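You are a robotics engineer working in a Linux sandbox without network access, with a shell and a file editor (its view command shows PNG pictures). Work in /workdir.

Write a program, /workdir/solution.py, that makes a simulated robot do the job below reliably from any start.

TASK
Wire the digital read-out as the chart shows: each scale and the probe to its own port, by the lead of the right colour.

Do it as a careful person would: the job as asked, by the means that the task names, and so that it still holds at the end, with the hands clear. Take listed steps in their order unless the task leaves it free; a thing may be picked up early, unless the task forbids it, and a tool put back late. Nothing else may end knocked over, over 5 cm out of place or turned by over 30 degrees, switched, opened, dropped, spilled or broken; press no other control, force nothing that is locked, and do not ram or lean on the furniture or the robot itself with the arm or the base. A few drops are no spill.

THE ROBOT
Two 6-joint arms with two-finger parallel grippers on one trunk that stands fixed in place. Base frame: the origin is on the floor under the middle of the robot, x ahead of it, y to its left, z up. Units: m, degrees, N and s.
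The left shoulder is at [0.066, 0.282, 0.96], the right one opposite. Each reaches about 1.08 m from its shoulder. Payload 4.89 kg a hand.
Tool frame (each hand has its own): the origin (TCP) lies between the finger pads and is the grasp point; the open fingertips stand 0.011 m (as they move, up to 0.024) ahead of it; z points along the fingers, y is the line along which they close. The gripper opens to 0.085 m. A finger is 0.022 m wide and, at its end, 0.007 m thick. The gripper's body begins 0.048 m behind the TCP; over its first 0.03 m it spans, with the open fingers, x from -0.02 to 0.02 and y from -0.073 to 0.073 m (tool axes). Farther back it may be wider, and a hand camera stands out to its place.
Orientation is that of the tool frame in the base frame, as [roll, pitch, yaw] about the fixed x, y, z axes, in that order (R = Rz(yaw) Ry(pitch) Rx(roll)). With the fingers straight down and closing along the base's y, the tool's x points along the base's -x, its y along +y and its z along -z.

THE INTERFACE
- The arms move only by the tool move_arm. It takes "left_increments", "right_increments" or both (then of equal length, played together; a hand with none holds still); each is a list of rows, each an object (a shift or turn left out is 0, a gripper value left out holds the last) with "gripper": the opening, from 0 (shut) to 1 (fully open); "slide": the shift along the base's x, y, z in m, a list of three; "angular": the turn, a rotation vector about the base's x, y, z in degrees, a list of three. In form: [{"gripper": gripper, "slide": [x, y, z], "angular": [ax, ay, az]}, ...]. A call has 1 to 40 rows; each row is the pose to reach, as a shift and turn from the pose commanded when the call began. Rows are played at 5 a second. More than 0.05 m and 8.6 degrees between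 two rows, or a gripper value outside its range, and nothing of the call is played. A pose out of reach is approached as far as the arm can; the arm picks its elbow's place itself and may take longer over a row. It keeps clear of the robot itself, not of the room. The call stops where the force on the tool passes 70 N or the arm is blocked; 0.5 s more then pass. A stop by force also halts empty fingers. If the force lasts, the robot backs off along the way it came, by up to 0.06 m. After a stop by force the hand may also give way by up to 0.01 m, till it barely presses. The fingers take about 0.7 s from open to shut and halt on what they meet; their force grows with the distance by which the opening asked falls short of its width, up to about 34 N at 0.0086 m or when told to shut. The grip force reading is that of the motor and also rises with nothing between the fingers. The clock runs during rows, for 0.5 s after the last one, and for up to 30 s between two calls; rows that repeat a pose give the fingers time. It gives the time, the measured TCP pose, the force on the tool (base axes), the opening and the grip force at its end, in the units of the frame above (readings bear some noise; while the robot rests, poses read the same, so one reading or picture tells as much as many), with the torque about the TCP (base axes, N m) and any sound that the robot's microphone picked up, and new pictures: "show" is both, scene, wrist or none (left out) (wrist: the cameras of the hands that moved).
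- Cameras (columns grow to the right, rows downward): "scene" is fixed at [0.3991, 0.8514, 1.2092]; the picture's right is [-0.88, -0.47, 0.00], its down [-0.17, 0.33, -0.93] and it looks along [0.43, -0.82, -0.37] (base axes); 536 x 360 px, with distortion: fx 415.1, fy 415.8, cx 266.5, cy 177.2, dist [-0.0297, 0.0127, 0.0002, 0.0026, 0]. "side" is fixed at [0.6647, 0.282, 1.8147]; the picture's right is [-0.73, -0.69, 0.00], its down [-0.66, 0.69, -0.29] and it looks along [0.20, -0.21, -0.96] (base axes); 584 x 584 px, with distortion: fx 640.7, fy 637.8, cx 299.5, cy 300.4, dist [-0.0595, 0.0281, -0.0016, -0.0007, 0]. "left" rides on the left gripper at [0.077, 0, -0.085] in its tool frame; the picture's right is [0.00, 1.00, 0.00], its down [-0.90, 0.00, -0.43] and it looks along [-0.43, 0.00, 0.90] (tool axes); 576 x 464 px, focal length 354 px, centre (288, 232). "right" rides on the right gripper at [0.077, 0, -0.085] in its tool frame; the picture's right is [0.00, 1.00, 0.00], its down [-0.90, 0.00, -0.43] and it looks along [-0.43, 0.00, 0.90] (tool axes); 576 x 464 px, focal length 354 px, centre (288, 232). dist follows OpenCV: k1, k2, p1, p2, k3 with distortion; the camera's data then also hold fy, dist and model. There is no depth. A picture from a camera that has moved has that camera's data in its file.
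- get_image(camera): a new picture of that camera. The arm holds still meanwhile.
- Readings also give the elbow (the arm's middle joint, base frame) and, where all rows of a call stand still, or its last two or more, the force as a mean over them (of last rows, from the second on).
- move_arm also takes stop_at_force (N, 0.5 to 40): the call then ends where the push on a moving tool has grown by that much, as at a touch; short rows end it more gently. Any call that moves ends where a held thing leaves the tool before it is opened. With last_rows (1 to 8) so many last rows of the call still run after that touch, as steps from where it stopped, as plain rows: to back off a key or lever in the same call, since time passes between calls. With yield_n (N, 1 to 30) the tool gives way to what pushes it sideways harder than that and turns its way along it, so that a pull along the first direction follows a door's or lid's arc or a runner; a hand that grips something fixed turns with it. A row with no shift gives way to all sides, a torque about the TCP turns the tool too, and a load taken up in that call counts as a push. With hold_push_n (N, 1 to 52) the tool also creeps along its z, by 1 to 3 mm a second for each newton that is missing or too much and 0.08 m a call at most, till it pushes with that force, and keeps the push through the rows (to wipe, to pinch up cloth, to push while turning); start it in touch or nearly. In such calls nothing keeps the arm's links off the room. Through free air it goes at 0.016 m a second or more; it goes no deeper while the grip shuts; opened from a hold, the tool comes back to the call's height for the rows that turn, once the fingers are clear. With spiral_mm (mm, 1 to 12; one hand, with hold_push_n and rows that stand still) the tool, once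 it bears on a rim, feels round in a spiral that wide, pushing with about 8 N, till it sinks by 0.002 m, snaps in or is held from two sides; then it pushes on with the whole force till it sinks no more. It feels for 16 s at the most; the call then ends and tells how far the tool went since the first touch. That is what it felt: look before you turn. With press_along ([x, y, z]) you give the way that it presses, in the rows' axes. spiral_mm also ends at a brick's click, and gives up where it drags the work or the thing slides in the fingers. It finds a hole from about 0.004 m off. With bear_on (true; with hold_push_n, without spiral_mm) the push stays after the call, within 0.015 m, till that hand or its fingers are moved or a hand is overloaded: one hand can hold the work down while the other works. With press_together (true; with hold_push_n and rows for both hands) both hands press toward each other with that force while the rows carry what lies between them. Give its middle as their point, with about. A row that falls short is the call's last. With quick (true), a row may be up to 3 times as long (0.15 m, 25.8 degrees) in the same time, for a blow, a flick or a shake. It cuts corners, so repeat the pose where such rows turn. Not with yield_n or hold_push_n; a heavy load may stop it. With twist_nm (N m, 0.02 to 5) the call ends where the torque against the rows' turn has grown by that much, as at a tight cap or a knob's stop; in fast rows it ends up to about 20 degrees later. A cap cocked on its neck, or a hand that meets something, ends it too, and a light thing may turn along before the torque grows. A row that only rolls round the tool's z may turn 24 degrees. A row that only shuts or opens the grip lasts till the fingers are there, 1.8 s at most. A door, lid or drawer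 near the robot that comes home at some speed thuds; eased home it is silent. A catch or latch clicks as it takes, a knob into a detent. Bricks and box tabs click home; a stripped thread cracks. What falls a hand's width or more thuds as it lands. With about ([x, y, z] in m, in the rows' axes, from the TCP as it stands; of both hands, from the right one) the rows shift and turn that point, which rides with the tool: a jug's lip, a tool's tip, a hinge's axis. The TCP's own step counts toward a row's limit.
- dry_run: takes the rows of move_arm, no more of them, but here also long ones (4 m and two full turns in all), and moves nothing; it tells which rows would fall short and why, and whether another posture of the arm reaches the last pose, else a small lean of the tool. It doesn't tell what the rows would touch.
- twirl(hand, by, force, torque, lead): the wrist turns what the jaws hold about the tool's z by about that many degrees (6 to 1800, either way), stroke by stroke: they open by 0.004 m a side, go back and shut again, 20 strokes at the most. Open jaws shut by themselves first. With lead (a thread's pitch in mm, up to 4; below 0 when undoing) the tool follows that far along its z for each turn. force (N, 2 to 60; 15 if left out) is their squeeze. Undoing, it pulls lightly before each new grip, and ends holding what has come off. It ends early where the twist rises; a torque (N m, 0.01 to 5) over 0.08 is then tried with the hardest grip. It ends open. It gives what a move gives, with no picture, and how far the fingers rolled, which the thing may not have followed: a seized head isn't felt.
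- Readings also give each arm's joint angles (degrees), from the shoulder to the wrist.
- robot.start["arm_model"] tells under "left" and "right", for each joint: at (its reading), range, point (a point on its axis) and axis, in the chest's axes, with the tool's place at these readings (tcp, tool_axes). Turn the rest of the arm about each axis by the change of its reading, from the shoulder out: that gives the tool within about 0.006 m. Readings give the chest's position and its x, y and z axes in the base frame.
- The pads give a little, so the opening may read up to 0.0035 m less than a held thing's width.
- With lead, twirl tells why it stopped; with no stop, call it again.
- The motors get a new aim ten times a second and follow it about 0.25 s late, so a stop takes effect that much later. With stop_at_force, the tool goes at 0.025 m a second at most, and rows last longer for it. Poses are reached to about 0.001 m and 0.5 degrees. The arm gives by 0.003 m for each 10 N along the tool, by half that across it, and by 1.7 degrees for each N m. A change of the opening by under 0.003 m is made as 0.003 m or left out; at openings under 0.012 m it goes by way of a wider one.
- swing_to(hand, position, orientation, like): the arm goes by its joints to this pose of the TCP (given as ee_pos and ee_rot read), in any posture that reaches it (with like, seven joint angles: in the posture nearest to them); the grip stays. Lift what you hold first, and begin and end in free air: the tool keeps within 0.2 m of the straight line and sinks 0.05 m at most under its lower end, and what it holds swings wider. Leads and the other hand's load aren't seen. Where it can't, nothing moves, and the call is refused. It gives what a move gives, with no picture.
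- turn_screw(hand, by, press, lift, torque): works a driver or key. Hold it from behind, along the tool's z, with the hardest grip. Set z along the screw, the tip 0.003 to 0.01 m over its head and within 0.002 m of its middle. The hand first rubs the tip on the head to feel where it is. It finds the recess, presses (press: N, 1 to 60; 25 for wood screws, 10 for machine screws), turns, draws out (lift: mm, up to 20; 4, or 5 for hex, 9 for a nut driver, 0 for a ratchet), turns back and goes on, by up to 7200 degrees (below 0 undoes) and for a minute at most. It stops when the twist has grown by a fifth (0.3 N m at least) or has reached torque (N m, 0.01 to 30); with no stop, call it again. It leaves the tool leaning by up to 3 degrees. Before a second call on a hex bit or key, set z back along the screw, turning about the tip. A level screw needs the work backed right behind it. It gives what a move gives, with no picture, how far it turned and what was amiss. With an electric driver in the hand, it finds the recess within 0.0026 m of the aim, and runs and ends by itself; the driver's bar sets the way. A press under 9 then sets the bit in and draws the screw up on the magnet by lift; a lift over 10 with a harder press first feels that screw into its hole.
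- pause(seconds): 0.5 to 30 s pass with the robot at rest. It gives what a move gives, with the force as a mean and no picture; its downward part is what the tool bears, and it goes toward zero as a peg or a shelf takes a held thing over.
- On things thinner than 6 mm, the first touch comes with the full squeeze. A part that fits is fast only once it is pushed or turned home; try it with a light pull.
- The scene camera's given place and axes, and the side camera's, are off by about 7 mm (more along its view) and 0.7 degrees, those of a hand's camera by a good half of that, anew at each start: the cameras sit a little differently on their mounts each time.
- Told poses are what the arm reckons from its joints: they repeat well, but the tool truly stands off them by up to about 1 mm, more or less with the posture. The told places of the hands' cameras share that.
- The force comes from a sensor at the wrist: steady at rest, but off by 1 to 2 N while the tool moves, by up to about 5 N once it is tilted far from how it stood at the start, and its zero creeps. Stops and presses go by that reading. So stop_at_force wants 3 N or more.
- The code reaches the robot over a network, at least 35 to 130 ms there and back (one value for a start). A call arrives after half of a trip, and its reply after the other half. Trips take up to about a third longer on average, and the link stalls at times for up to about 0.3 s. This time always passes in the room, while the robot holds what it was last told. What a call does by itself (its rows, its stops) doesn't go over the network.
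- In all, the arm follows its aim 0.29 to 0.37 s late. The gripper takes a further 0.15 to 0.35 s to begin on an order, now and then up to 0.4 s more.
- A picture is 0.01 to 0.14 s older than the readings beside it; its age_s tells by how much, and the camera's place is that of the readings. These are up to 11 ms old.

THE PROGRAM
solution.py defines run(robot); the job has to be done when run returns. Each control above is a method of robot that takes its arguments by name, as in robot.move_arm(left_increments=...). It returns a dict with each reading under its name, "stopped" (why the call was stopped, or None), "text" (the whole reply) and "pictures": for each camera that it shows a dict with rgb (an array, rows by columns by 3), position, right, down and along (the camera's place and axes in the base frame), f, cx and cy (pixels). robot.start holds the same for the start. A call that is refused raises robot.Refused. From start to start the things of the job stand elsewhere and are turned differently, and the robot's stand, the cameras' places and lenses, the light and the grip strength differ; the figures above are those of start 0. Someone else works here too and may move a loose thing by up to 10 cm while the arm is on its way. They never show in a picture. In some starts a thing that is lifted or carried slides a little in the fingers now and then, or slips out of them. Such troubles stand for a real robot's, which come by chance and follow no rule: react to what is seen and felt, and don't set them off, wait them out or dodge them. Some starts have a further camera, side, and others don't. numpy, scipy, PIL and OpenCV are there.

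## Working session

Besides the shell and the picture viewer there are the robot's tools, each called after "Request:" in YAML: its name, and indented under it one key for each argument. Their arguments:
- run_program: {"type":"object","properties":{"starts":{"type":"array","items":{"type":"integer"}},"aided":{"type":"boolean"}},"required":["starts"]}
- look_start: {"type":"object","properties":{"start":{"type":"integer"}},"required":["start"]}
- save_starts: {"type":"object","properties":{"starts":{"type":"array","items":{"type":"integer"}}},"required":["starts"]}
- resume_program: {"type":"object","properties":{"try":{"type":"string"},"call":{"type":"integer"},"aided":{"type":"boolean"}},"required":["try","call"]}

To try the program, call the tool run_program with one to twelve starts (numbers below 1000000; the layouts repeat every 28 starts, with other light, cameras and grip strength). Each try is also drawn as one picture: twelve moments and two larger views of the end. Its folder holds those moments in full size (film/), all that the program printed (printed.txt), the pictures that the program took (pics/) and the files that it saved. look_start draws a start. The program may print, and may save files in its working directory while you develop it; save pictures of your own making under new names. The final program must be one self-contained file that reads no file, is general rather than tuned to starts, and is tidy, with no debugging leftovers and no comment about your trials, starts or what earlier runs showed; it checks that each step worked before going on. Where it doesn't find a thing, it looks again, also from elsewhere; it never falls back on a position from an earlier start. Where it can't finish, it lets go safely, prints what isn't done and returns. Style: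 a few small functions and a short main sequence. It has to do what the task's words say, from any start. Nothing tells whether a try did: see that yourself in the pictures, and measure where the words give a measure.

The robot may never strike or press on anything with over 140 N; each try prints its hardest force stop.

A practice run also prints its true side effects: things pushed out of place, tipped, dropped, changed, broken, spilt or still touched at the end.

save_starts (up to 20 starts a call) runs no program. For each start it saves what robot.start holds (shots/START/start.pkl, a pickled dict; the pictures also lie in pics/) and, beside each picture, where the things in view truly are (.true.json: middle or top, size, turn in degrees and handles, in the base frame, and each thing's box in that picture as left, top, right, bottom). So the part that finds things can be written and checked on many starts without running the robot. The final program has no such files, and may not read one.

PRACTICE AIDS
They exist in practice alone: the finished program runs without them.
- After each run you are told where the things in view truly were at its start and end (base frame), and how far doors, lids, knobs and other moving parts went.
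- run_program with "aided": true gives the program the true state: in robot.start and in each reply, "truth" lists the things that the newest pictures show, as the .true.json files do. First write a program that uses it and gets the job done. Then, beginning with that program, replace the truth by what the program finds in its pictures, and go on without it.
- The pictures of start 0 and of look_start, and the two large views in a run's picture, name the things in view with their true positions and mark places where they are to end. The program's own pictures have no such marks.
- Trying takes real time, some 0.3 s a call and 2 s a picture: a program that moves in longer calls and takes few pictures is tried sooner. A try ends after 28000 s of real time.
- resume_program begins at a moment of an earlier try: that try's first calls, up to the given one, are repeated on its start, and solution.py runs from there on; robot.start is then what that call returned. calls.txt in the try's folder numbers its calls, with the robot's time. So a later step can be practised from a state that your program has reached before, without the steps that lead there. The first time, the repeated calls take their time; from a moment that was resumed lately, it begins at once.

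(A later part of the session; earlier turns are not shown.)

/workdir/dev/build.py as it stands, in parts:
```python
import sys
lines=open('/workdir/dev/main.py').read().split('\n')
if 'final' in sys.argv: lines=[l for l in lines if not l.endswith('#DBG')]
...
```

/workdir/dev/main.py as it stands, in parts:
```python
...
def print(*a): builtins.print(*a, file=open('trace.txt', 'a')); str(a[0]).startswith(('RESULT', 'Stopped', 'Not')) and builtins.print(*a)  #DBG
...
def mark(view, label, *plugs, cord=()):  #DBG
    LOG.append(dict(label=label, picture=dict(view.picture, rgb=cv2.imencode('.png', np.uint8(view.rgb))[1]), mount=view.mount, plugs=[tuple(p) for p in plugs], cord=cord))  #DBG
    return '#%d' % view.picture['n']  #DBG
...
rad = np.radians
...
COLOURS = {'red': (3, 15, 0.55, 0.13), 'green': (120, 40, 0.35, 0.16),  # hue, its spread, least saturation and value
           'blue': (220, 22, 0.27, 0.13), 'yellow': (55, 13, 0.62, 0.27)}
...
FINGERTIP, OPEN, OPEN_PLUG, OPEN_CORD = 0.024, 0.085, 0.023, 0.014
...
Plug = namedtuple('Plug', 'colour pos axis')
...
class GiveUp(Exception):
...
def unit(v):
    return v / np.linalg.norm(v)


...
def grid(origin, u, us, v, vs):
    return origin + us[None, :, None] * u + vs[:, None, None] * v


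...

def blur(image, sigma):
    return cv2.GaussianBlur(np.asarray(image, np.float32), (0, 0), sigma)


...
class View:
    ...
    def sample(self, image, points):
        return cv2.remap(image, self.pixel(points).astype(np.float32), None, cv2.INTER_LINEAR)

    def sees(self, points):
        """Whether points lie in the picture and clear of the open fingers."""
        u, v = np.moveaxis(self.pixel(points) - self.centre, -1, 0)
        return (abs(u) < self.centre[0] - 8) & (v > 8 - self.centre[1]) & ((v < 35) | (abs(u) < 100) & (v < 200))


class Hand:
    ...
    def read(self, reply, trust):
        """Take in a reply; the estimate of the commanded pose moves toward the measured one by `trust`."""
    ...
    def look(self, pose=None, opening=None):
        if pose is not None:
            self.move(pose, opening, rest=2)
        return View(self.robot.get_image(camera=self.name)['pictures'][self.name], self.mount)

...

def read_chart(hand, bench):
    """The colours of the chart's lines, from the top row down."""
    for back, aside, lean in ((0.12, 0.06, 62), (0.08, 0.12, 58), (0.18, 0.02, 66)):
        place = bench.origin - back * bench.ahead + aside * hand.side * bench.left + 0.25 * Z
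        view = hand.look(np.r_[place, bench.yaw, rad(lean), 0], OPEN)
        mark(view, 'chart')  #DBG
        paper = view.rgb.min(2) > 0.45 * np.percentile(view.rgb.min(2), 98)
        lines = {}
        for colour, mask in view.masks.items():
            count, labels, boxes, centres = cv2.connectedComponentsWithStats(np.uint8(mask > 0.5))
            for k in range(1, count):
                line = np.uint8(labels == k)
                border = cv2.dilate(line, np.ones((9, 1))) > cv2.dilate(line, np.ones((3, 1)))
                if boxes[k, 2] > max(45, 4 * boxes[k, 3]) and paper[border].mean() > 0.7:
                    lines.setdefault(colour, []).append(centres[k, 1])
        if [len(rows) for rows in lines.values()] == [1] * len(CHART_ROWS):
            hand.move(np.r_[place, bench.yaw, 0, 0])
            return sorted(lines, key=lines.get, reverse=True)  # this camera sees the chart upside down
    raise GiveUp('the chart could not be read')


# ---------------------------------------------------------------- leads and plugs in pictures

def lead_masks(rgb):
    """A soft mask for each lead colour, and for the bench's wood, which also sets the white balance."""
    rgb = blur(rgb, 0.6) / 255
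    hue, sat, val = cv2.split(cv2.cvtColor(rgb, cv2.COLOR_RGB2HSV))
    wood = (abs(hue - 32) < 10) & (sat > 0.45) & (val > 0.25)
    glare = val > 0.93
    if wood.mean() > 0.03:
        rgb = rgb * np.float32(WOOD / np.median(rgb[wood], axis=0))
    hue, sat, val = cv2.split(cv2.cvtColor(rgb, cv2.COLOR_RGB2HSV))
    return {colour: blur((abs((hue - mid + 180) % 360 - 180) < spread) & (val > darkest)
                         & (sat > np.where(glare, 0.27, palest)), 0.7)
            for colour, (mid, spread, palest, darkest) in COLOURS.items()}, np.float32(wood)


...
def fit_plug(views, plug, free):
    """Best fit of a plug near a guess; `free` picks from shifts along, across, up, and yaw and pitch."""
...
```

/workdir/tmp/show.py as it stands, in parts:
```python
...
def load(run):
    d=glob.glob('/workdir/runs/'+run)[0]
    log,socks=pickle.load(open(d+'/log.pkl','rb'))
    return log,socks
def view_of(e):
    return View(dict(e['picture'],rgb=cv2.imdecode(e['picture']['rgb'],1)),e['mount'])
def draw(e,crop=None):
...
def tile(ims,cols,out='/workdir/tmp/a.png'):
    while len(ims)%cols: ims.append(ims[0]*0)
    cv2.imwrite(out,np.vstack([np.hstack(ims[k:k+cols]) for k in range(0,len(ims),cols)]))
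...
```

```bash
cd /workdir && cat tmp/show.py && cat tmp/brief.sh && tmp/brief.sh 011_start3 011_start6 | cut -c1-200 | head -70
```

```text
"""show.py rundir cols scale sel...   sel: labels or call numbers"""
import sys; sys.path.insert(0,'/workdir/dev')
from main import *; from builtins import print
import glob
def load(run):
    d=glob.glob('/workdir/runs/'+run)[0]
    log,socks=pickle.load(open(d+'/log.pkl','rb'))
    return log,socks
def view_of(e):
    return View(dict(e['picture'],rgb=cv2.imdecode(e['picture']['rgb'],1)),e['mount'])
def draw(e,crop=None):
    v=view_of(e); im=np.ascontiguousarray(np.uint8(v.rgb)[...,::-1])
    for c,pos,axis in e['plugs']:
        a=unit(np.cross(v.eye-pos,axis))
        for t,r in ((-0.011,0.008),(0.011,0.008),(PLUG_TIP,0.004)):
            for sgn in (1,-1):
                p=v.pixel(pos+t*axis+sgn*r*a)
                if abs(p).max()<2000: cv2.circle(im,tuple(np.int32(p*16)),20,(255,0,255),-1,cv2.LINE_AA,4)
    for p,_ in e['cord']: cv2.circle(im,tuple(np.int32(v.pixel(p))),1,(255,255,0),-1)
    im=np.ascontiguousarray(im[::-1,::-1])
    if crop: im=np.ascontiguousarray(im[crop[0]:crop[1],crop[2]:crop[3]])
    return im
def tile(ims,cols,out='/workdir/tmp/a.png'):
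    while len(ims)%cols: ims.append(ims[0]*0)
    cv2.imwrite(out,np.vstack([np.hstack(ims[k:k+cols]) for k in range(0,len(ims),cols)]))
if __name__=='__main__':
    log,_=load(sys.argv[1]); cols=int(sys.argv[2]); sc=float(sys.argv[3]); sel=sys.argv[4:]
    crop=None; lo,hi=0,10**6
    for s in sel:
        if s.startswith('crop='): crop=list(map(int,s[5:].split(',')))
        if s.startswith('n='): lo,hi=map(int,s[2:].split('-'))
    ims=[]
    for e in log:
        n=e['picture']['n']
        if lo<=n<=hi and (str(n) in sel or e['label'].rstrip('0123456789') in sel or 'all' in sel):
            im=cv2.resize(draw(e,crop),None,fx=sc,fy=sc,interpolation=cv2.INTER_AREA if sc<1 else cv2.INTER_CUBIC)
            cv2.putText(im,'%d %s'%(n,e['label']),(4,16),0,0.55,(255,255,255),2); ims.append(im)
    print(len(ims)); tile(ims,cols)
#!/bin/bash
# one line per round
for d in "$@"; do echo "== $d"; python - "$d" <<'PY'
import sys,re
out=''
for l in open('/workdir/runs/'+sys.argv[1]+'/trace.txt'):
    l=l.strip()
    if l.startswith('job'): w=l.split(); out+='\n%s %s>%s'%(w[1][0],w[2],w[4])
    elif l.startswith('close'): out+=' '+l.split()[1]
    elif l.startswith('tug at'): out+=' TUG'+re.sub(r'\s+',' ',l[6:]).replace(' mm,','').replace(', by','')
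    elif l.startswith('in hand'): out+=' h%s'%l.split()[3]+('' if float(l.split()[2])>0.7 else '(%s%s)'%(l.split()[2],l.split()[4]))
    elif l.startswith('push'): out+=' p%s'%l.split()[3]+('!' if 'NOSTOP' in l else '')
    elif l.startswith('seat') : out+=' s%s'%l.replace('[',' ').split()[4] if len(out.split('\n')[-1])<230 else ''
    elif l.startswith('refit'):
        p=float(l.split('pitch')[1].split()[0]); out+=' tilt%.0f'%p if abs(p)>5 else ''
    elif l.startswith('~'): out+=' ~%s'%l.split()[1]
    elif l.startswith('gripped'): out+=' w'+l.split()[1] if abs(float(l.split()[1])-16)>0.6 else ''
    elif l.startswith('survey #'): out+=' (%d seen)'%(l.count('(')+len(re.findall(r'#\d+ #\d+ (\d*)',l)[0])) if l.count('(')+len(re.findall(r'#\d+ #\d+ (\d*)',l)[0])<8 and len(out.split('\n')[-1])<200 else ''
    elif 'mount' not in l and len(out.split('\n')[-1])<230: out+=' '+l[:46]
print(out.strip())
PY
done
== 011_start3
r r(-66,-97,-91)>2 #70 h-1.9 h-2.7 p5.8 p1.0 s0.5
r g(-187,-236,-92)>3 #95 h-1.5 h-2.5 p4.5 p0.1! ~110 s-0.5
l b(-26,140,89)>4 #120 TUG 0 roll 0 [-66. 10.] 0.0
l b(-94,150,91)>4 #137 tilt-18 TUG 0 roll 0 [ 5. 36.] 0.0
l y(-147,178,97)>5 #156 TUG 7 roll 20 [ -28. -160.] 0.0
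r y(-210,10,134)>5 #173 h-1.0 h-2.3 p4.4 p0.5 s-0.3 (7 seen)
l b(-98,185,98)>4 #202 h-0.8 h-1.9(0.63#213) p6.6 p0.9 s-0. (7 seen) (7 seen) (7 seen)
l r(-167,272,68)>0 #235 h-1.4 h-1.8 p6.0 p0.6 s-0.1 (7 seen) (7 seen) (7 seen)
r b(-52,-279,-96)>6 #268 h-1.8 h-2.1 p6.0 p0.5 s0.
r y(-85,-308,-102)>7 #293 h-2.3 h-2.1 p3.8 p-1.6! ~308 s-0.9
r g(-142,41,123)>1 #318 TUG 11 roll 20 [-10. 80.] 0.0 w3.6 PICK FAILED #323
r g(-141,42,122)>1 #332 TUG 11 roll 20 [-7. 76.] 0.0 w3.6 PICK FAILED #337
r g(-142,43,122)>1 #346 TUG 77 roll 0 [-7. 74.] 0.0 w3.2 (7 seen) (7 seen) (7 seen) s0.4 s0. s0.8 s-0. s0.4 s-0.3 s0.1 s-1.1 (7 seen) (7 seen) (7 seen) s0.2 s0. s0.8 s0. s0.2 s-0.3 s-0. s-1. (7 seen) 
== 011_start6
r g(-231,-264,-93)>3 #70 h-1.0 h-1.6 p4.0 p-0.4 s-0.8
r y(-102,82,68)>5 #95 TUG 7 roll 20 [-64. 8.] 0.0
l y(-168,94,71)>5 #112 h-0.8 h-0.9 p3.1 p-0.3! ~127 s-0.1 (7 seen) (7 seen) (7 seen)
r r(-27,-196,-84)>2 #145 TUG 32 roll 0 [-76. 35.] 0.0 w3.2 (7 seen) (7 seen) (7 seen)
r r(-101,-165,-86)>2 #170 tilt-8 TUG 8 roll 0 [-75. 27.] 0.0 (7 seen) (7 seen) (7 seen)
l b(-46,194,78)>4 #197 NO TUG GRASP (7 seen) (7 seen) (7 seen)
l b(-47,194,78)>4 #212 NO TUG GRASP (7 seen) (7 seen) (7 seen)
r r(-176,-149,-108)>2 #227 tilt-6 h0.1 h0.3 p5.4 p-0.1 s-0.6 (7 seen) (7 seen) (7 seen)
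l b(-46,194,77)>4 #260 TUG 18 roll -20 [-70. -33.] 0.0 (7 seen) (7 seen) (7 seen)
l b(-168,145,121)>4 #285 tilt-15 TUG 3 roll -10 [ 3. -43.] 0.0 (7 seen) (7 seen) (7 seen)
l b(-168,103,127)>4 #312 tilt-13 h0.3 h1.1 p3.6 p-1.2 s-0.4 (7 seen) (7 seen) (7 seen)
r b(-88,-298,-107)>6 #345 h-1.7 h-1.5 p4.5 p-0.6 s-0.6 (7 seen) (7 seen) (7 seen)
l r(-110,310,109)>0 #378 h-0.3 h0.0 p4.8 p-0.5 s-0.3 (7 seen) (7 seen) (7 seen)
r y(-129,-345,-58)>7 #411 h-1.2 h-2.0 p5.8 p0.0 s-0.7 (7 seen) (7 seen) (7 seen) s-0.6 s0. s-0.7 s-0.2 s-0.5 s-0.2 s-0.5 s-1. (7 seen) (7 seen) (7 seen) s-0.3 s0. s-0.5 s-0.3 s-0.4 s-0.3 s-0.4 s-1. (7
```

View /workdir/start0/pics/000_side.png

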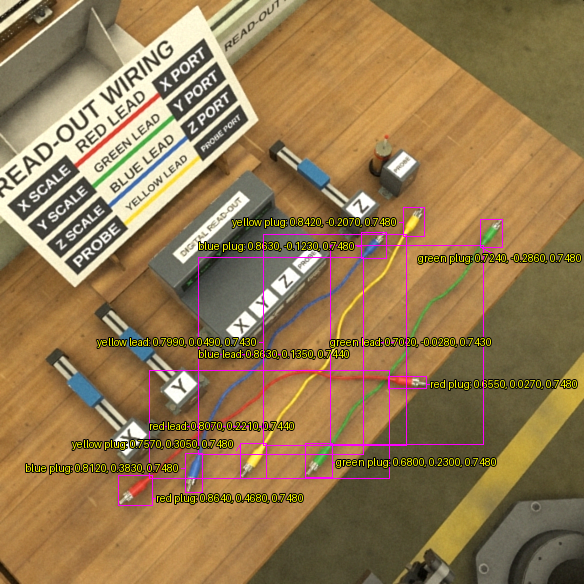

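```bash
cd /workdir && python tmp/show.py 011_start3 4 0.62 survey n=1-200 && cp tmp/a.png tmp/b.png && python tmp/show.py 011_start6 4 0.62 survey n=1-140
```

```text
16
10
```

View /workdir/tmp/b.png

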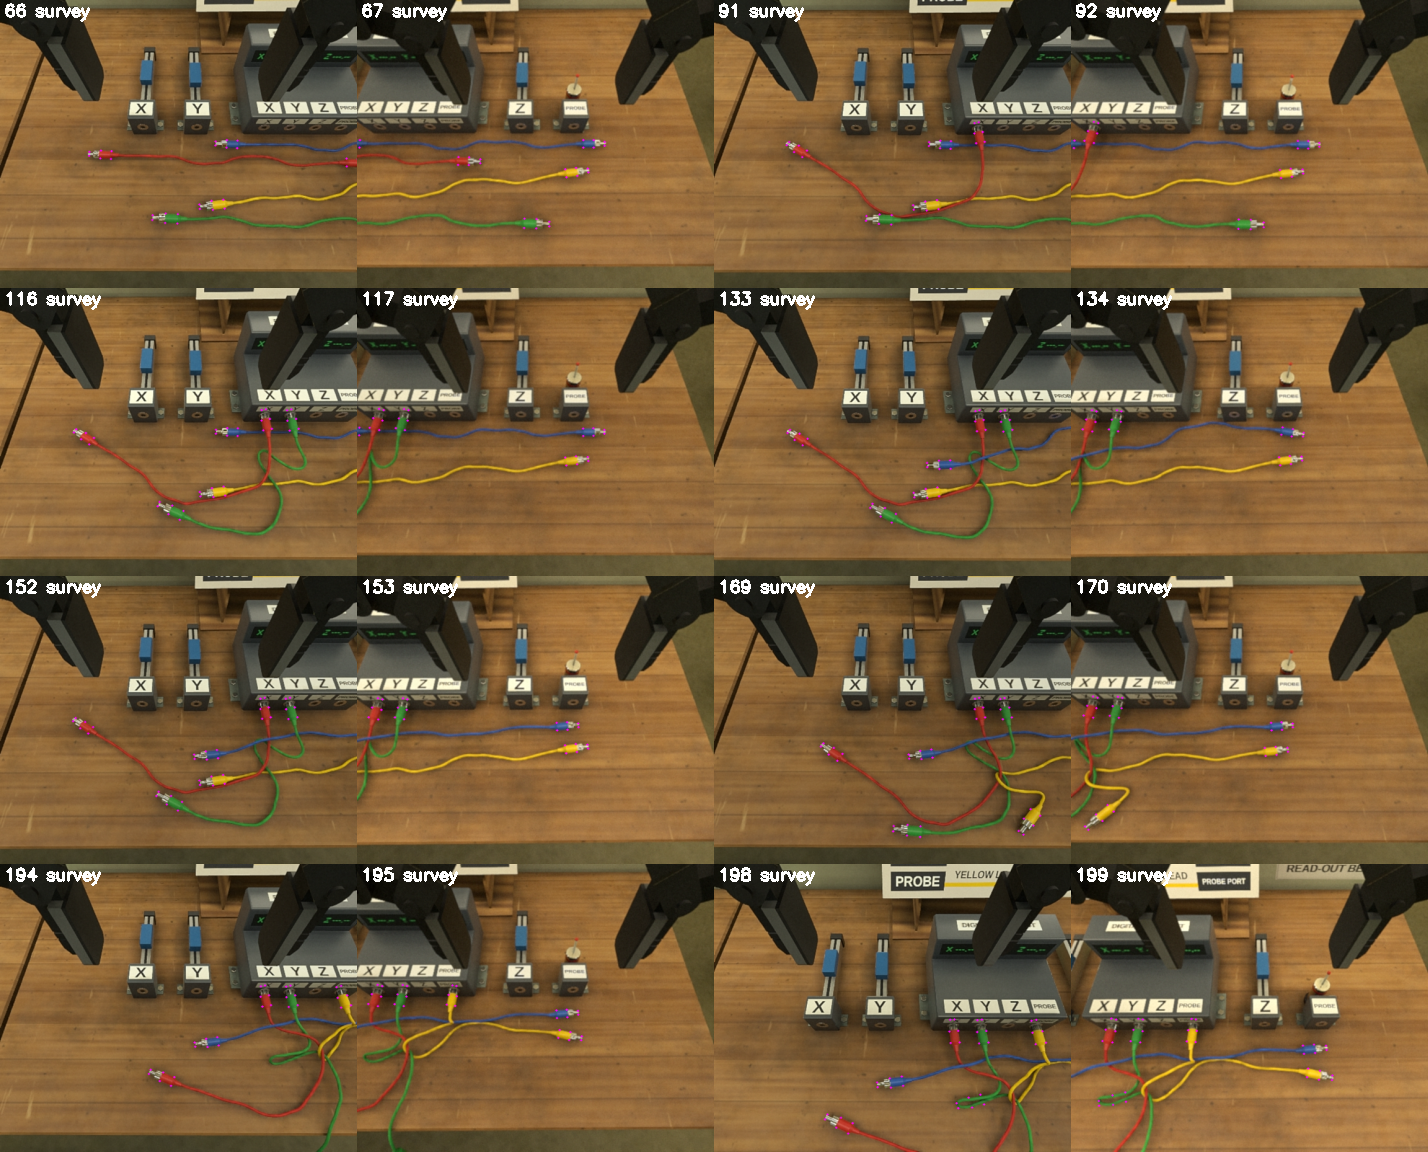

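View /workdir/tmp/a.png

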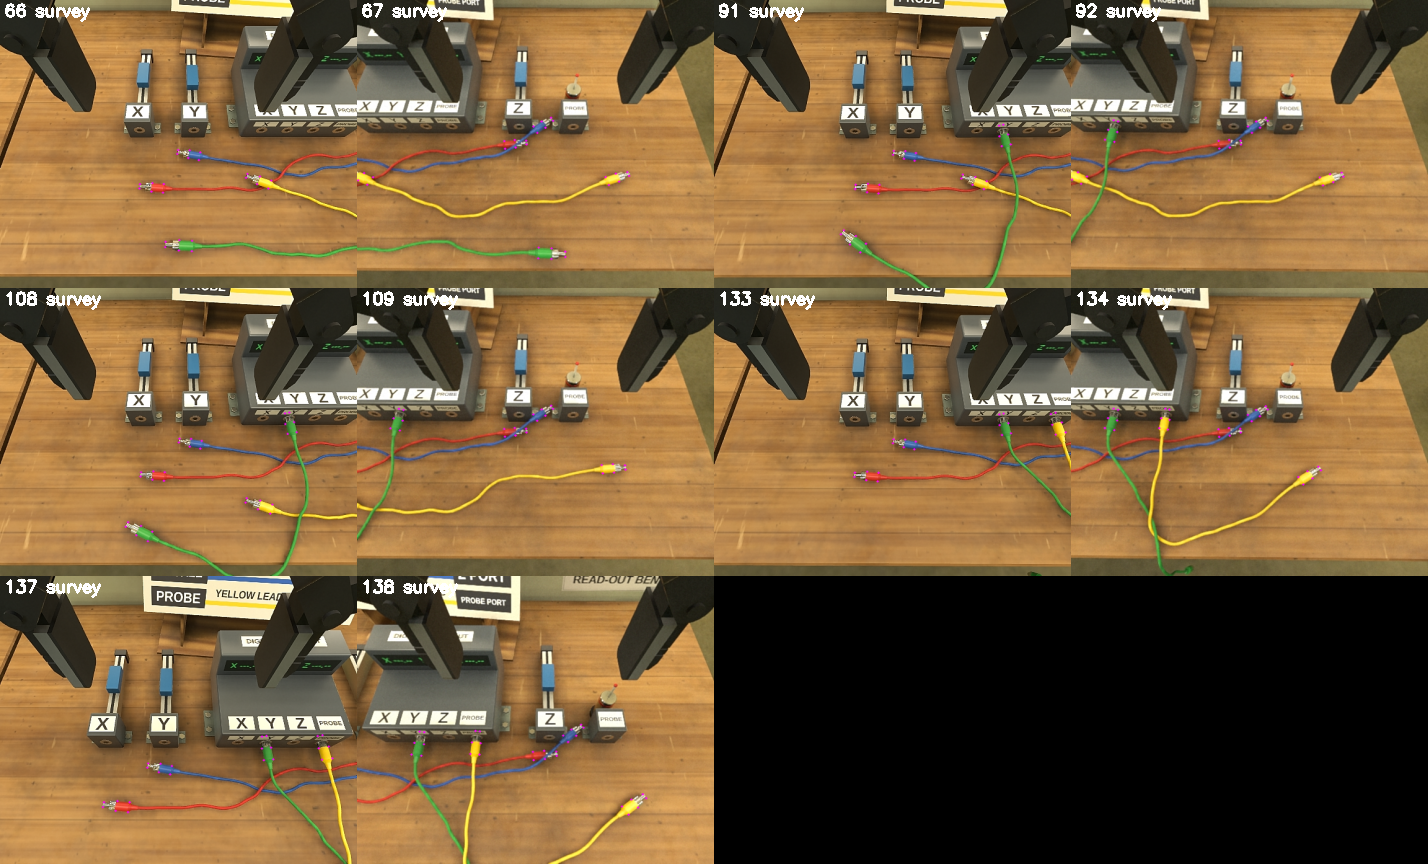

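```bash
cd /workdir && python - <<'E'
import sys; sys.path.insert(0,'tmp')
from show import *
ims=[]
for r in ['011_start8','011_start1','011_start3','011_start5']:
    log,_=load(r)
    for e in log:
        if e['label']=='chart': ims.append(cv2.resize(draw(e),None,fx=0.8,fy=0.8,interpolation=cv2.INTER_AREA))
tile(ims,3)
E
```

```text
(no output)
```

View /workdir/tmp/a.png

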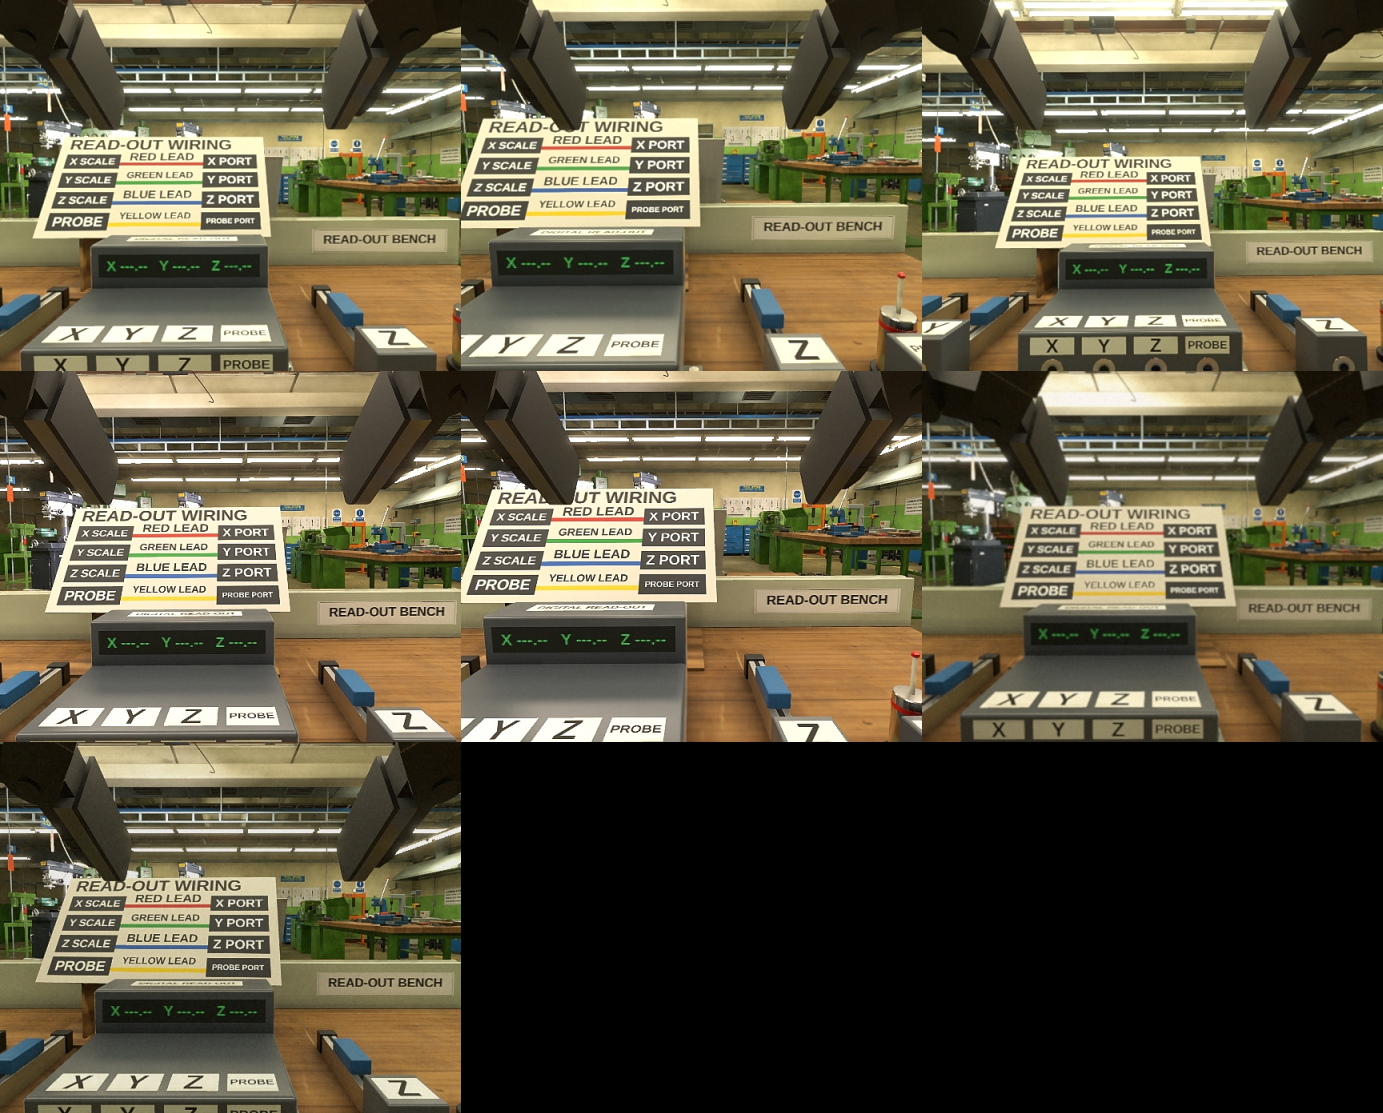

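```bash
cd /workdir && cp dev/main.py dev/v2.py && python - <<'E'
import re
s=open('dev/main.py').read()
a=s.index('def read_chart'); b=s.index('# ---------------------------------------------------------------- leads and plugs in pictures')
new='''def chart_lines(view):
    """For each colour, the thin level lines of that hue on a lighter ground, as (left end, right end, row)."""
    rgb = cv2.blur(view.rgb, (5, 1))
    tint = rgb / (cv2.morphologyEx(rgb, cv2.MORPH_CLOSE, np.ones((13, 1))) + 1)
    hue, sat, _ = cv2.split(cv2.cvtColor(tint, cv2.COLOR_RGB2HSV))
    for mid, *_ in COLOURS.values():
        _, _, boxes, centres = cv2.connectedComponentsWithStats(np.uint8((hue_gap(hue, mid) < 24) & (sat > 0.28)))
        yield [(left, left + width, row) for (left, _, width, height, _), (_, row) in zip(boxes[1:], centres[1:])
               if width > max(45, 6 * height)]


def unevenness(lines):
    """How far lines are from a ladder of equal rungs at equal steps, relative to their size."""
    steps = np.diff(sorted(lines, key=lambda line: line[2]), axis=0)
    length = np.mean([right - left for left, right, _ in lines])
    return (steps.std(0).sum() + abs(steps[:, 1] - steps[:, 0]).mean()) / min(length, 4 * steps[:, 2].min() + 1)


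def read_chart(hand, bench):
    """The colours of the chart's lines, from the top row down."""
    for back, aside, up, lean in ((0.03, 0.0, 0.27, 50), (0.08, 0.06, 0.25, 58), (0.16, 0.02, 0.25, 62)):
        place = bench.origin - back * bench.ahead + aside * hand.side * bench.left + up * Z
        view = hand.look(np.r_[place, bench.yaw, rad(lean), 0], OPEN)
        mark(view, 'chart')  #DBG
        ladders = [lines for lines in product(*chart_lines(view)) if unevenness(lines) < 0.3]
        if ladders:
            rows = dict(zip(COLOURS, np.transpose(min(ladders, key=unevenness))[2]))
            return sorted(rows, key=rows.get, reverse=True)  # this camera sees the chart upside down
    raise GiveUp('the chart could not be read')


'''
s=s[:a]+new+s[b:]
s=s.replace('''def blur(image, sigma):''','''def hue_gap(a, b):
    return abs((a - b + 180) % 360 - 180)


def blur(image, sigma):''')
s=s.replace("blur((abs((hue - mid + 180) % 360 - 180) < spread) & (val > darkest)","blur((hue_gap(hue, mid) < spread) & (val > darkest)")
open('dev/main.py','w').write(s)
E
cat > tmp/t7.py <<'E'
import sys; sys.path.insert(0,'/workdir/tmp')
from show import *
import os
for d in sorted(sum([glob.glob('/workdir/runs/'+a) for a in sys.argv[1:]],[])):
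    if not os.path.exists(d+'/log.pkl'): continue
    try: log,_=load(os.path.basename(d))
    except Exception: continue
    for e in log:
        if isinstance(e,dict) and e['label']=='chart':
            v=view_of(e); L=list(chart_lines(v)); c=sorted((unevenness(l),l) for l in product(*L))
            order=''.join(k[0] for _,k in sorted(zip(-np.array(c[0][1])[:,2],COLOURS))) if c else '-'
            print(os.path.basename(d),[len(l) for l in L],order,['%.2f'%x[0] for x in c[:3]],[r-l for l,r,_ in c[0][1]] if c else '')
E
python tmp/t7.py '01[01]_*'
```

```text
010_start0 [1, 1, 3, 3] rgby ['0.08', '0.98', '1.27'] [np.int32(108), np.int32(109), np.int32(115), np.int32(120)]
010_start1 [4, 1, 3, 23] rgby ['0.08', '0.79', '0.84'] [np.int32(109), np.int32(112), np.int32(116), np.int32(123)]
010_start1 [1, 1, 3, 12] rgby ['0.07', '0.65', '0.69'] [np.int32(118), np.int32(120), np.int32(125), np.int32(131)]
011_start1 [4, 1, 4, 14] rgby ['0.08', '0.84', '0.87'] [np.int32(109), np.int32(112), np.int32(117), np.int32(123)]
011_start1 [1, 1, 3, 16] rgby ['0.07', '0.65', '0.86'] [np.int32(118), np.int32(121), np.int32(125), np.int32(132)]
011_start2 [4, 1, 3, 9] rgby ['0.08', '0.83', '1.06'] [np.int32(107), np.int32(109), np.int32(114), np.int32(120)]
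011_start3 [1, 1, 2, 5] rgby ['0.08', '0.57', '1.40'] [np.int32(106), np.int32(108), np.int32(114), np.int32(119)]
011_start4 [3, 1, 1, 3] rgby ['0.08', '1.81', '1.86'] [np.int32(108), np.int32(110), np.int32(116), np.int32(122)]
011_start5 [1, 1, 2, 13] rgby ['0.09', '0.79', '0.91'] [np.int32(110), np.int32(112), np.int32(118), np.int32(125)]
011_start6 [1, 1, 3, 2] rgby ['0.08', '1.06', '2.10'] [np.int32(108), np.int32(110), np.int32(116), np.int32(121)]
011_start7 [5, 1, 4, 7] rgby ['0.08', '0.59', '0.83'] [np.int32(108), np.int32(110), np.int32(116), np.int32(121)]
011_start8 [4, 1, 4, 8] rgby ['0.08', '0.67', '1.13'] [np.int32(106), np.int32(108), np.int32(114), np.int32(119)]
011_start8 [2, 1, 3, 3] rgby ['0.07', '0.70', '2.19'] [np.int32(115), np.int32(117), np.int32(123), np.int32(128)]
011_start8 [1, 1, 3, 2] rgby ['0.09', '1.77', '3.67'] [np.int32(96), np.int32(98), np.int32(103), np.int32(109)]
```

```bash
cd /workdir && cat > tmp/t8.py <<'E'
import sys; sys.path.insert(0,'/workdir/tmp')
from show import *
import os
def pin(v,p):
    across = unit(np.cross(v.eye - p.pos, p.axis))
    pts=grid(p.pos+0.003*np.cross(p.axis, across),p.axis,np.arange(0.013,0.033,0.001),across,np.arange(-0.003,0.0031,0.001))
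    rgb=v.sample(blur(v.rgb,0.6),pts); sat=1-rgb.min(2)/(rgb.max(2)+1)
    return v.sample(v.wood,pts).mean(), np.median(sat)
for lab in ('close','survey'):
  rows=[]
  for d in sorted(sum([glob.glob('/workdir/runs/'+a) for a in sys.argv[1:]],[])):
    log,socks=load(os.path.basename(d))
    for e in log:
        if e['label']==lab and e['picture']['n']<360:
            v=view_of(e)
            for p in e['plugs']:
                p=Plug(*p)
                if p.pos[2]<socks[:,2].mean()-0.015 and v.sees(p.pos) and v.sees(p.pos+0.03*p.axis) and v.sees(p.pos-0.03*p.axis):
                    s,p=fit_plug([v],p,[0,1,3])
                    rows.append((s,*pin(v,p),os.path.basename(d),e['picture']['n'],p.colour))
  print(lab,len(rows))
  for r in sorted(rows)[:8]: print('  %.2f wood %.2f sat %.2f'%r[:3],r[3:])
  print('  ..')
  for r in sorted(rows,key=lambda r:-r[1])[:10]: print('  %.2f wood %.2f sat %.2f'%r[:3],r[3:])
E
python tmp/t8.py '011_start[1-7]'
```

```text
close 79
  0.60 wood 0.53 sat 0.62 ('011_start3', 318, 'green')
  0.60 wood 0.54 sat 0.63 ('011_start3', 332, 'green')
  0.60 wood 0.55 sat 0.64 ('011_start3', 346, 'green')
  0.75 wood 0.06 sat 0.34 ('011_start1', 298, 'blue')
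  0.86 wood 0.11 sat 0.21 ('011_start3', 202, 'blue')
  0.87 wood 0.06 sat 0.27 ('011_start6', 145, 'red')
  0.87 wood 0.12 sat 0.28 ('011_start2', 163, 'blue')
  0.87 wood 0.15 sat 0.25 ('011_start2', 255, 'blue')
  ..
  0.60 wood 0.55 sat 0.64 ('011_start3', 346, 'green')
  0.60 wood 0.54 sat 0.63 ('011_start3', 332, 'green')
  0.60 wood 0.53 sat 0.62 ('011_start3', 318, 'green')
  0.87 wood 0.15 sat 0.25 ('011_start2', 255, 'blue')
  0.93 wood 0.15 sat 0.24 ('011_start3', 95, 'green')
  0.88 wood 0.15 sat 0.20 ('011_start3', 137, 'blue')
  0.88 wood 0.15 sat 0.22 ('011_start2', 146, 'blue')
  0.90 wood 0.15 sat 0.26 ('011_start2', 280, 'yellow')
  0.89 wood 0.14 sat 0.31 ('011_start6', 285, 'blue')
  0.88 wood 0.14 sat 0.34 ('011_start3', 268, 'blue')
survey 463
  0.28 wood 1.00 sat 0.63 ('011_start3', 315, 'green')
  0.34 wood 0.86 sat 0.61 ('011_start3', 290, 'green')
  0.41 wood 0.65 sat 0.56 ('011_start3', 199, 'green')
  0.53 wood 0.36 sat 0.59 ('011_start3', 343, 'green')
  0.55 wood 0.35 sat 0.59 ('011_start3', 329, 'green')
  0.58 wood 0.70 sat 0.54 ('011_start3', 289, 'green')
  0.59 wood 0.35 sat 0.53 ('011_start3', 198, 'green')
  0.70 wood 0.99 sat 0.59 ('011_start3', 314, 'green')
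  ..
  0.70 wood 1.00 sat 0.59 ('011_start3', 342, 'green')
  0.71 wood 1.00 sat 0.59 ('011_start3', 328, 'green')
  0.28 wood 1.00 sat 0.63 ('011_start3', 315, 'green')
  0.70 wood 0.99 sat 0.59 ('011_start3', 314, 'green')
  0.34 wood 0.86 sat 0.61 ('011_start3', 290, 'green')
  0.58 wood 0.70 sat 0.54 ('011_start3', 289, 'green')
  0.41 wood 0.65 sat 0.56 ('011_start3', 199, 'green')
  0.53 wood 0.36 sat 0.59 ('011_start3', 343, 'green')
  0.59 wood 0.35 sat 0.53 ('011_start3', 198, 'green')
  0.55 wood 0.35 sat 0.59 ('011_start3', 329, 'green')
```

```bash
cd /workdir && grep -n -A6 "left the tool" runs/011_start4/trace.txt | cut -c1-220 | head -30; cat dev/build.py
```

```text
19:   ~ 103 right [ 0.816 -0.318  0.849 -1.467  0.261 -0.001] [ 0.816 -0.318  0.799 -1.468  0.26  -0.002] [-0.3, 0.5, -1.7] stopped in row 3 (right hand): the held thing left the tool; the commanded pose is now the
20-   BACK
21-   ~ 105 right [ 0.816 -0.318  0.769 -1.468  0.26  -0.002] [ 0.817 -0.318  0.781 -1.468  0.26  -0.002] [0.2, 0.3, 0.3] stopped in row 16 (right hand): the force on the tool changed by as much as was asked; the
22-survey #110 #111 3 r(-128,292,95) r(-75,-204,-83) g(-208,377,75) b(-61,228,91) b(-38,-270,-88) y(-100,-295,-86) y(-134,202,93)
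23-job right r(-75,-204,-83) -> 2
24-   close #114
25-   refit 0.93 [ 0.1 -0.3 -0.5] pitch 1.7 yaw -0.8 #116
--
28:   ~ 122 right [ 0.817 -0.319  0.849 -1.453  0.261  0.   ] [ 0.817 -0.319  0.798 -1.452  0.26   0.002] [-0.6, 0.4, -1.4] stopped in row 3 (right hand): the held thing left the tool; the commanded pose is now the
29-   BACK
30-   ~ 124 right [ 0.817 -0.319  0.769 -1.452  0.26   0.002] [ 0.817 -0.318  0.782 -1.452  0.26   0.002] [-0.5, 1.5, 0.5] stopped in row 16 (right hand): the force on the tool changed by as much as was asked; the
31-survey #129 #130 3 r(-128,292,95) r(-73,-204,-81) g(-209,377,75) b(-37,-270,-87) b(-60,228,91) y(-134,202,93) y(-99,-295,-86)
32-job left y(-134,202,93) -> 5
33-   close #133
34-   tug at 7 mm, roll 20, by [-30. -29.] 0.0
import sys
lines=open('/workdir/dev/main.py').read().split('\n')
if 'final' in sys.argv: lines=[l for l in lines if not l.endswith('#DBG')]
open('/workdir/solution.py','w').write('\n'.join(lines))
compile('\n'.join(lines),'solution.py','exec')
```

```bash
cd /workdir && sed -n 13,60p runs/011_start4/trace.txt | cut -c1-170; sed -n 99,106p runs/011_start4/calls.txt | cut -c1-200; python tmp/show.py 011_start4 4 0.62 all n=90-131
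```

```text
survey #91 #92 3 r(-128,292,95) r(-76,-203,-83) g(-209,377,75) b(-37,-270,-87) b(-61,228,92) y(-99,-295,-86) y(-134,203,93)
job right r(-76,-203,-83) -> 2
   close #95
   refit 0.92 [ 0.5 -0.4 -1. ] pitch 2.2 yaw -0.5 #97
   gripped 16.1 off [ 0.2 -0.3  0.4] [-0.5, 0.0, -1.0] 37.9
   in hand 0.90 -0.7 #102
   ~ 103 right [ 0.816 -0.318  0.849 -1.467  0.261 -0.001] [ 0.816 -0.318  0.799 -1.468  0.26  -0.002] [-0.3, 0.5, -1.7] stopped in row 3 (right hand): the held thing lef
   BACK
   ~ 105 right [ 0.816 -0.318  0.769 -1.468  0.26  -0.002] [ 0.817 -0.318  0.781 -1.468  0.26  -0.002] [0.2, 0.3, 0.3] stopped in row 16 (right hand): the force on the to
survey #110 #111 3 r(-128,292,95) r(-75,-204,-83) g(-208,377,75) b(-61,228,91) b(-38,-270,-88) y(-100,-295,-86) y(-134,202,93)
job right r(-75,-204,-83) -> 2
   close #114
   refit 0.93 [ 0.1 -0.3 -0.5] pitch 1.7 yaw -0.8 #116
   gripped 16.1 off [-0.2  0.2  0.2] [0.0, 0.5, -1.0] 37.9
   in hand 0.89 -0.8 #121
   ~ 122 right [ 0.817 -0.319  0.849 -1.453  0.261  0.   ] [ 0.817 -0.319  0.798 -1.452  0.26   0.002] [-0.6, 0.4, -1.4] stopped in row 3 (right hand): the held thing lef
   BACK
   ~ 124 right [ 0.817 -0.319  0.769 -1.452  0.26   0.002] [ 0.817 -0.318  0.782 -1.452  0.26   0.002] [-0.5, 1.5, 0.5] stopped in row 16 (right hand): the force on the t
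survey #129 #130 3 r(-128,292,95) r(-73,-204,-81) g(-209,377,75) b(-37,-270,-87) b(-60,228,91) y(-134,202,93) y(-99,-295,-86)
job left y(-134,202,93) -> 5
   close #133
   tug at 7 mm, roll 20, by [-30. -29.] 0.0
   gripped 15.6 off [ 0.2 -0.4  0.2] [-0.2, -0.1, 1.2] 37.7
survey #146 #147 3 r(-128,292,95) r(-73,-204,-82) g(-209,377,75) b(-38,-270,-87) b(-61,228,91) y(-164,175,93) y(-99,-315,-88)
job right y(-164,175,93) -> 5
   close #150
   refit 0.92 [ 0.1 -0.5  0. ] pitch 1.6 yaw 0.4 #152
   gripped 16.1 off [-0.1  0.   0.1] [0.0, 0.3, 1.2] 37.9
   in hand 0.86 -0.4 #157
   in hand 0.85 -1.5 #161
   push 12 short 5.5 [1.4, -0.4, -1.0] 
   push 30 short 0.4 [-3.9, -2.2, 1.2] 
   seat 5 score 0.93 [-0.4 -0.1  0. ] #168
survey #171 #172 35 r(-128,292,95) r(-73,-204,-81) g(-222,302,82) b(-61,228,91) b(-38,-270,-87) y(-92,-348,-82)
job left b(-61,228,91) -> 4
   close #175
   tug at 0 mm, roll 0, by [-103.  -54.] 0.0
   gripped 16.1 off [-0.3  0.2  0.5] [0.6, 0.8, 1.5] 38.2
survey #188 #189 35 r(-128,292,95) r(-73,-204,-82) g(-222,302,81) b(-165,176,96) b(-29,-281,-101) y(-92,-348,-82)
job right b(-165,176,96) -> 4
   close #192
   refit 0.89 [ 0.3 -0.1 -1.1] pitch -1.8 yaw -0.4 #194
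   gripped 15.6 off [-0.1  0.1  0.3] [0.2, -0.2, 0.5] 37.5
   in hand 0.86 -1.1 #199
   in hand 0.75 -1.3 #203
   push 12 short 2.9 [-2.0, -0.7, -1.2] 
   push 30 short -0.7 [-2.1, -1.0, 1.1] 
   seat 4 score 0.89 [-0.5 -0.1  0. ] #210
99 175.2 s move_arm
100 178.3 s move_arm
101 180.2 s move_arm
102 180.3 s get_image
103 182.2 s move_arm
104 184.9 s move_arm
105 188.8 s move_arm
106 190.7 s move_arm
12
```

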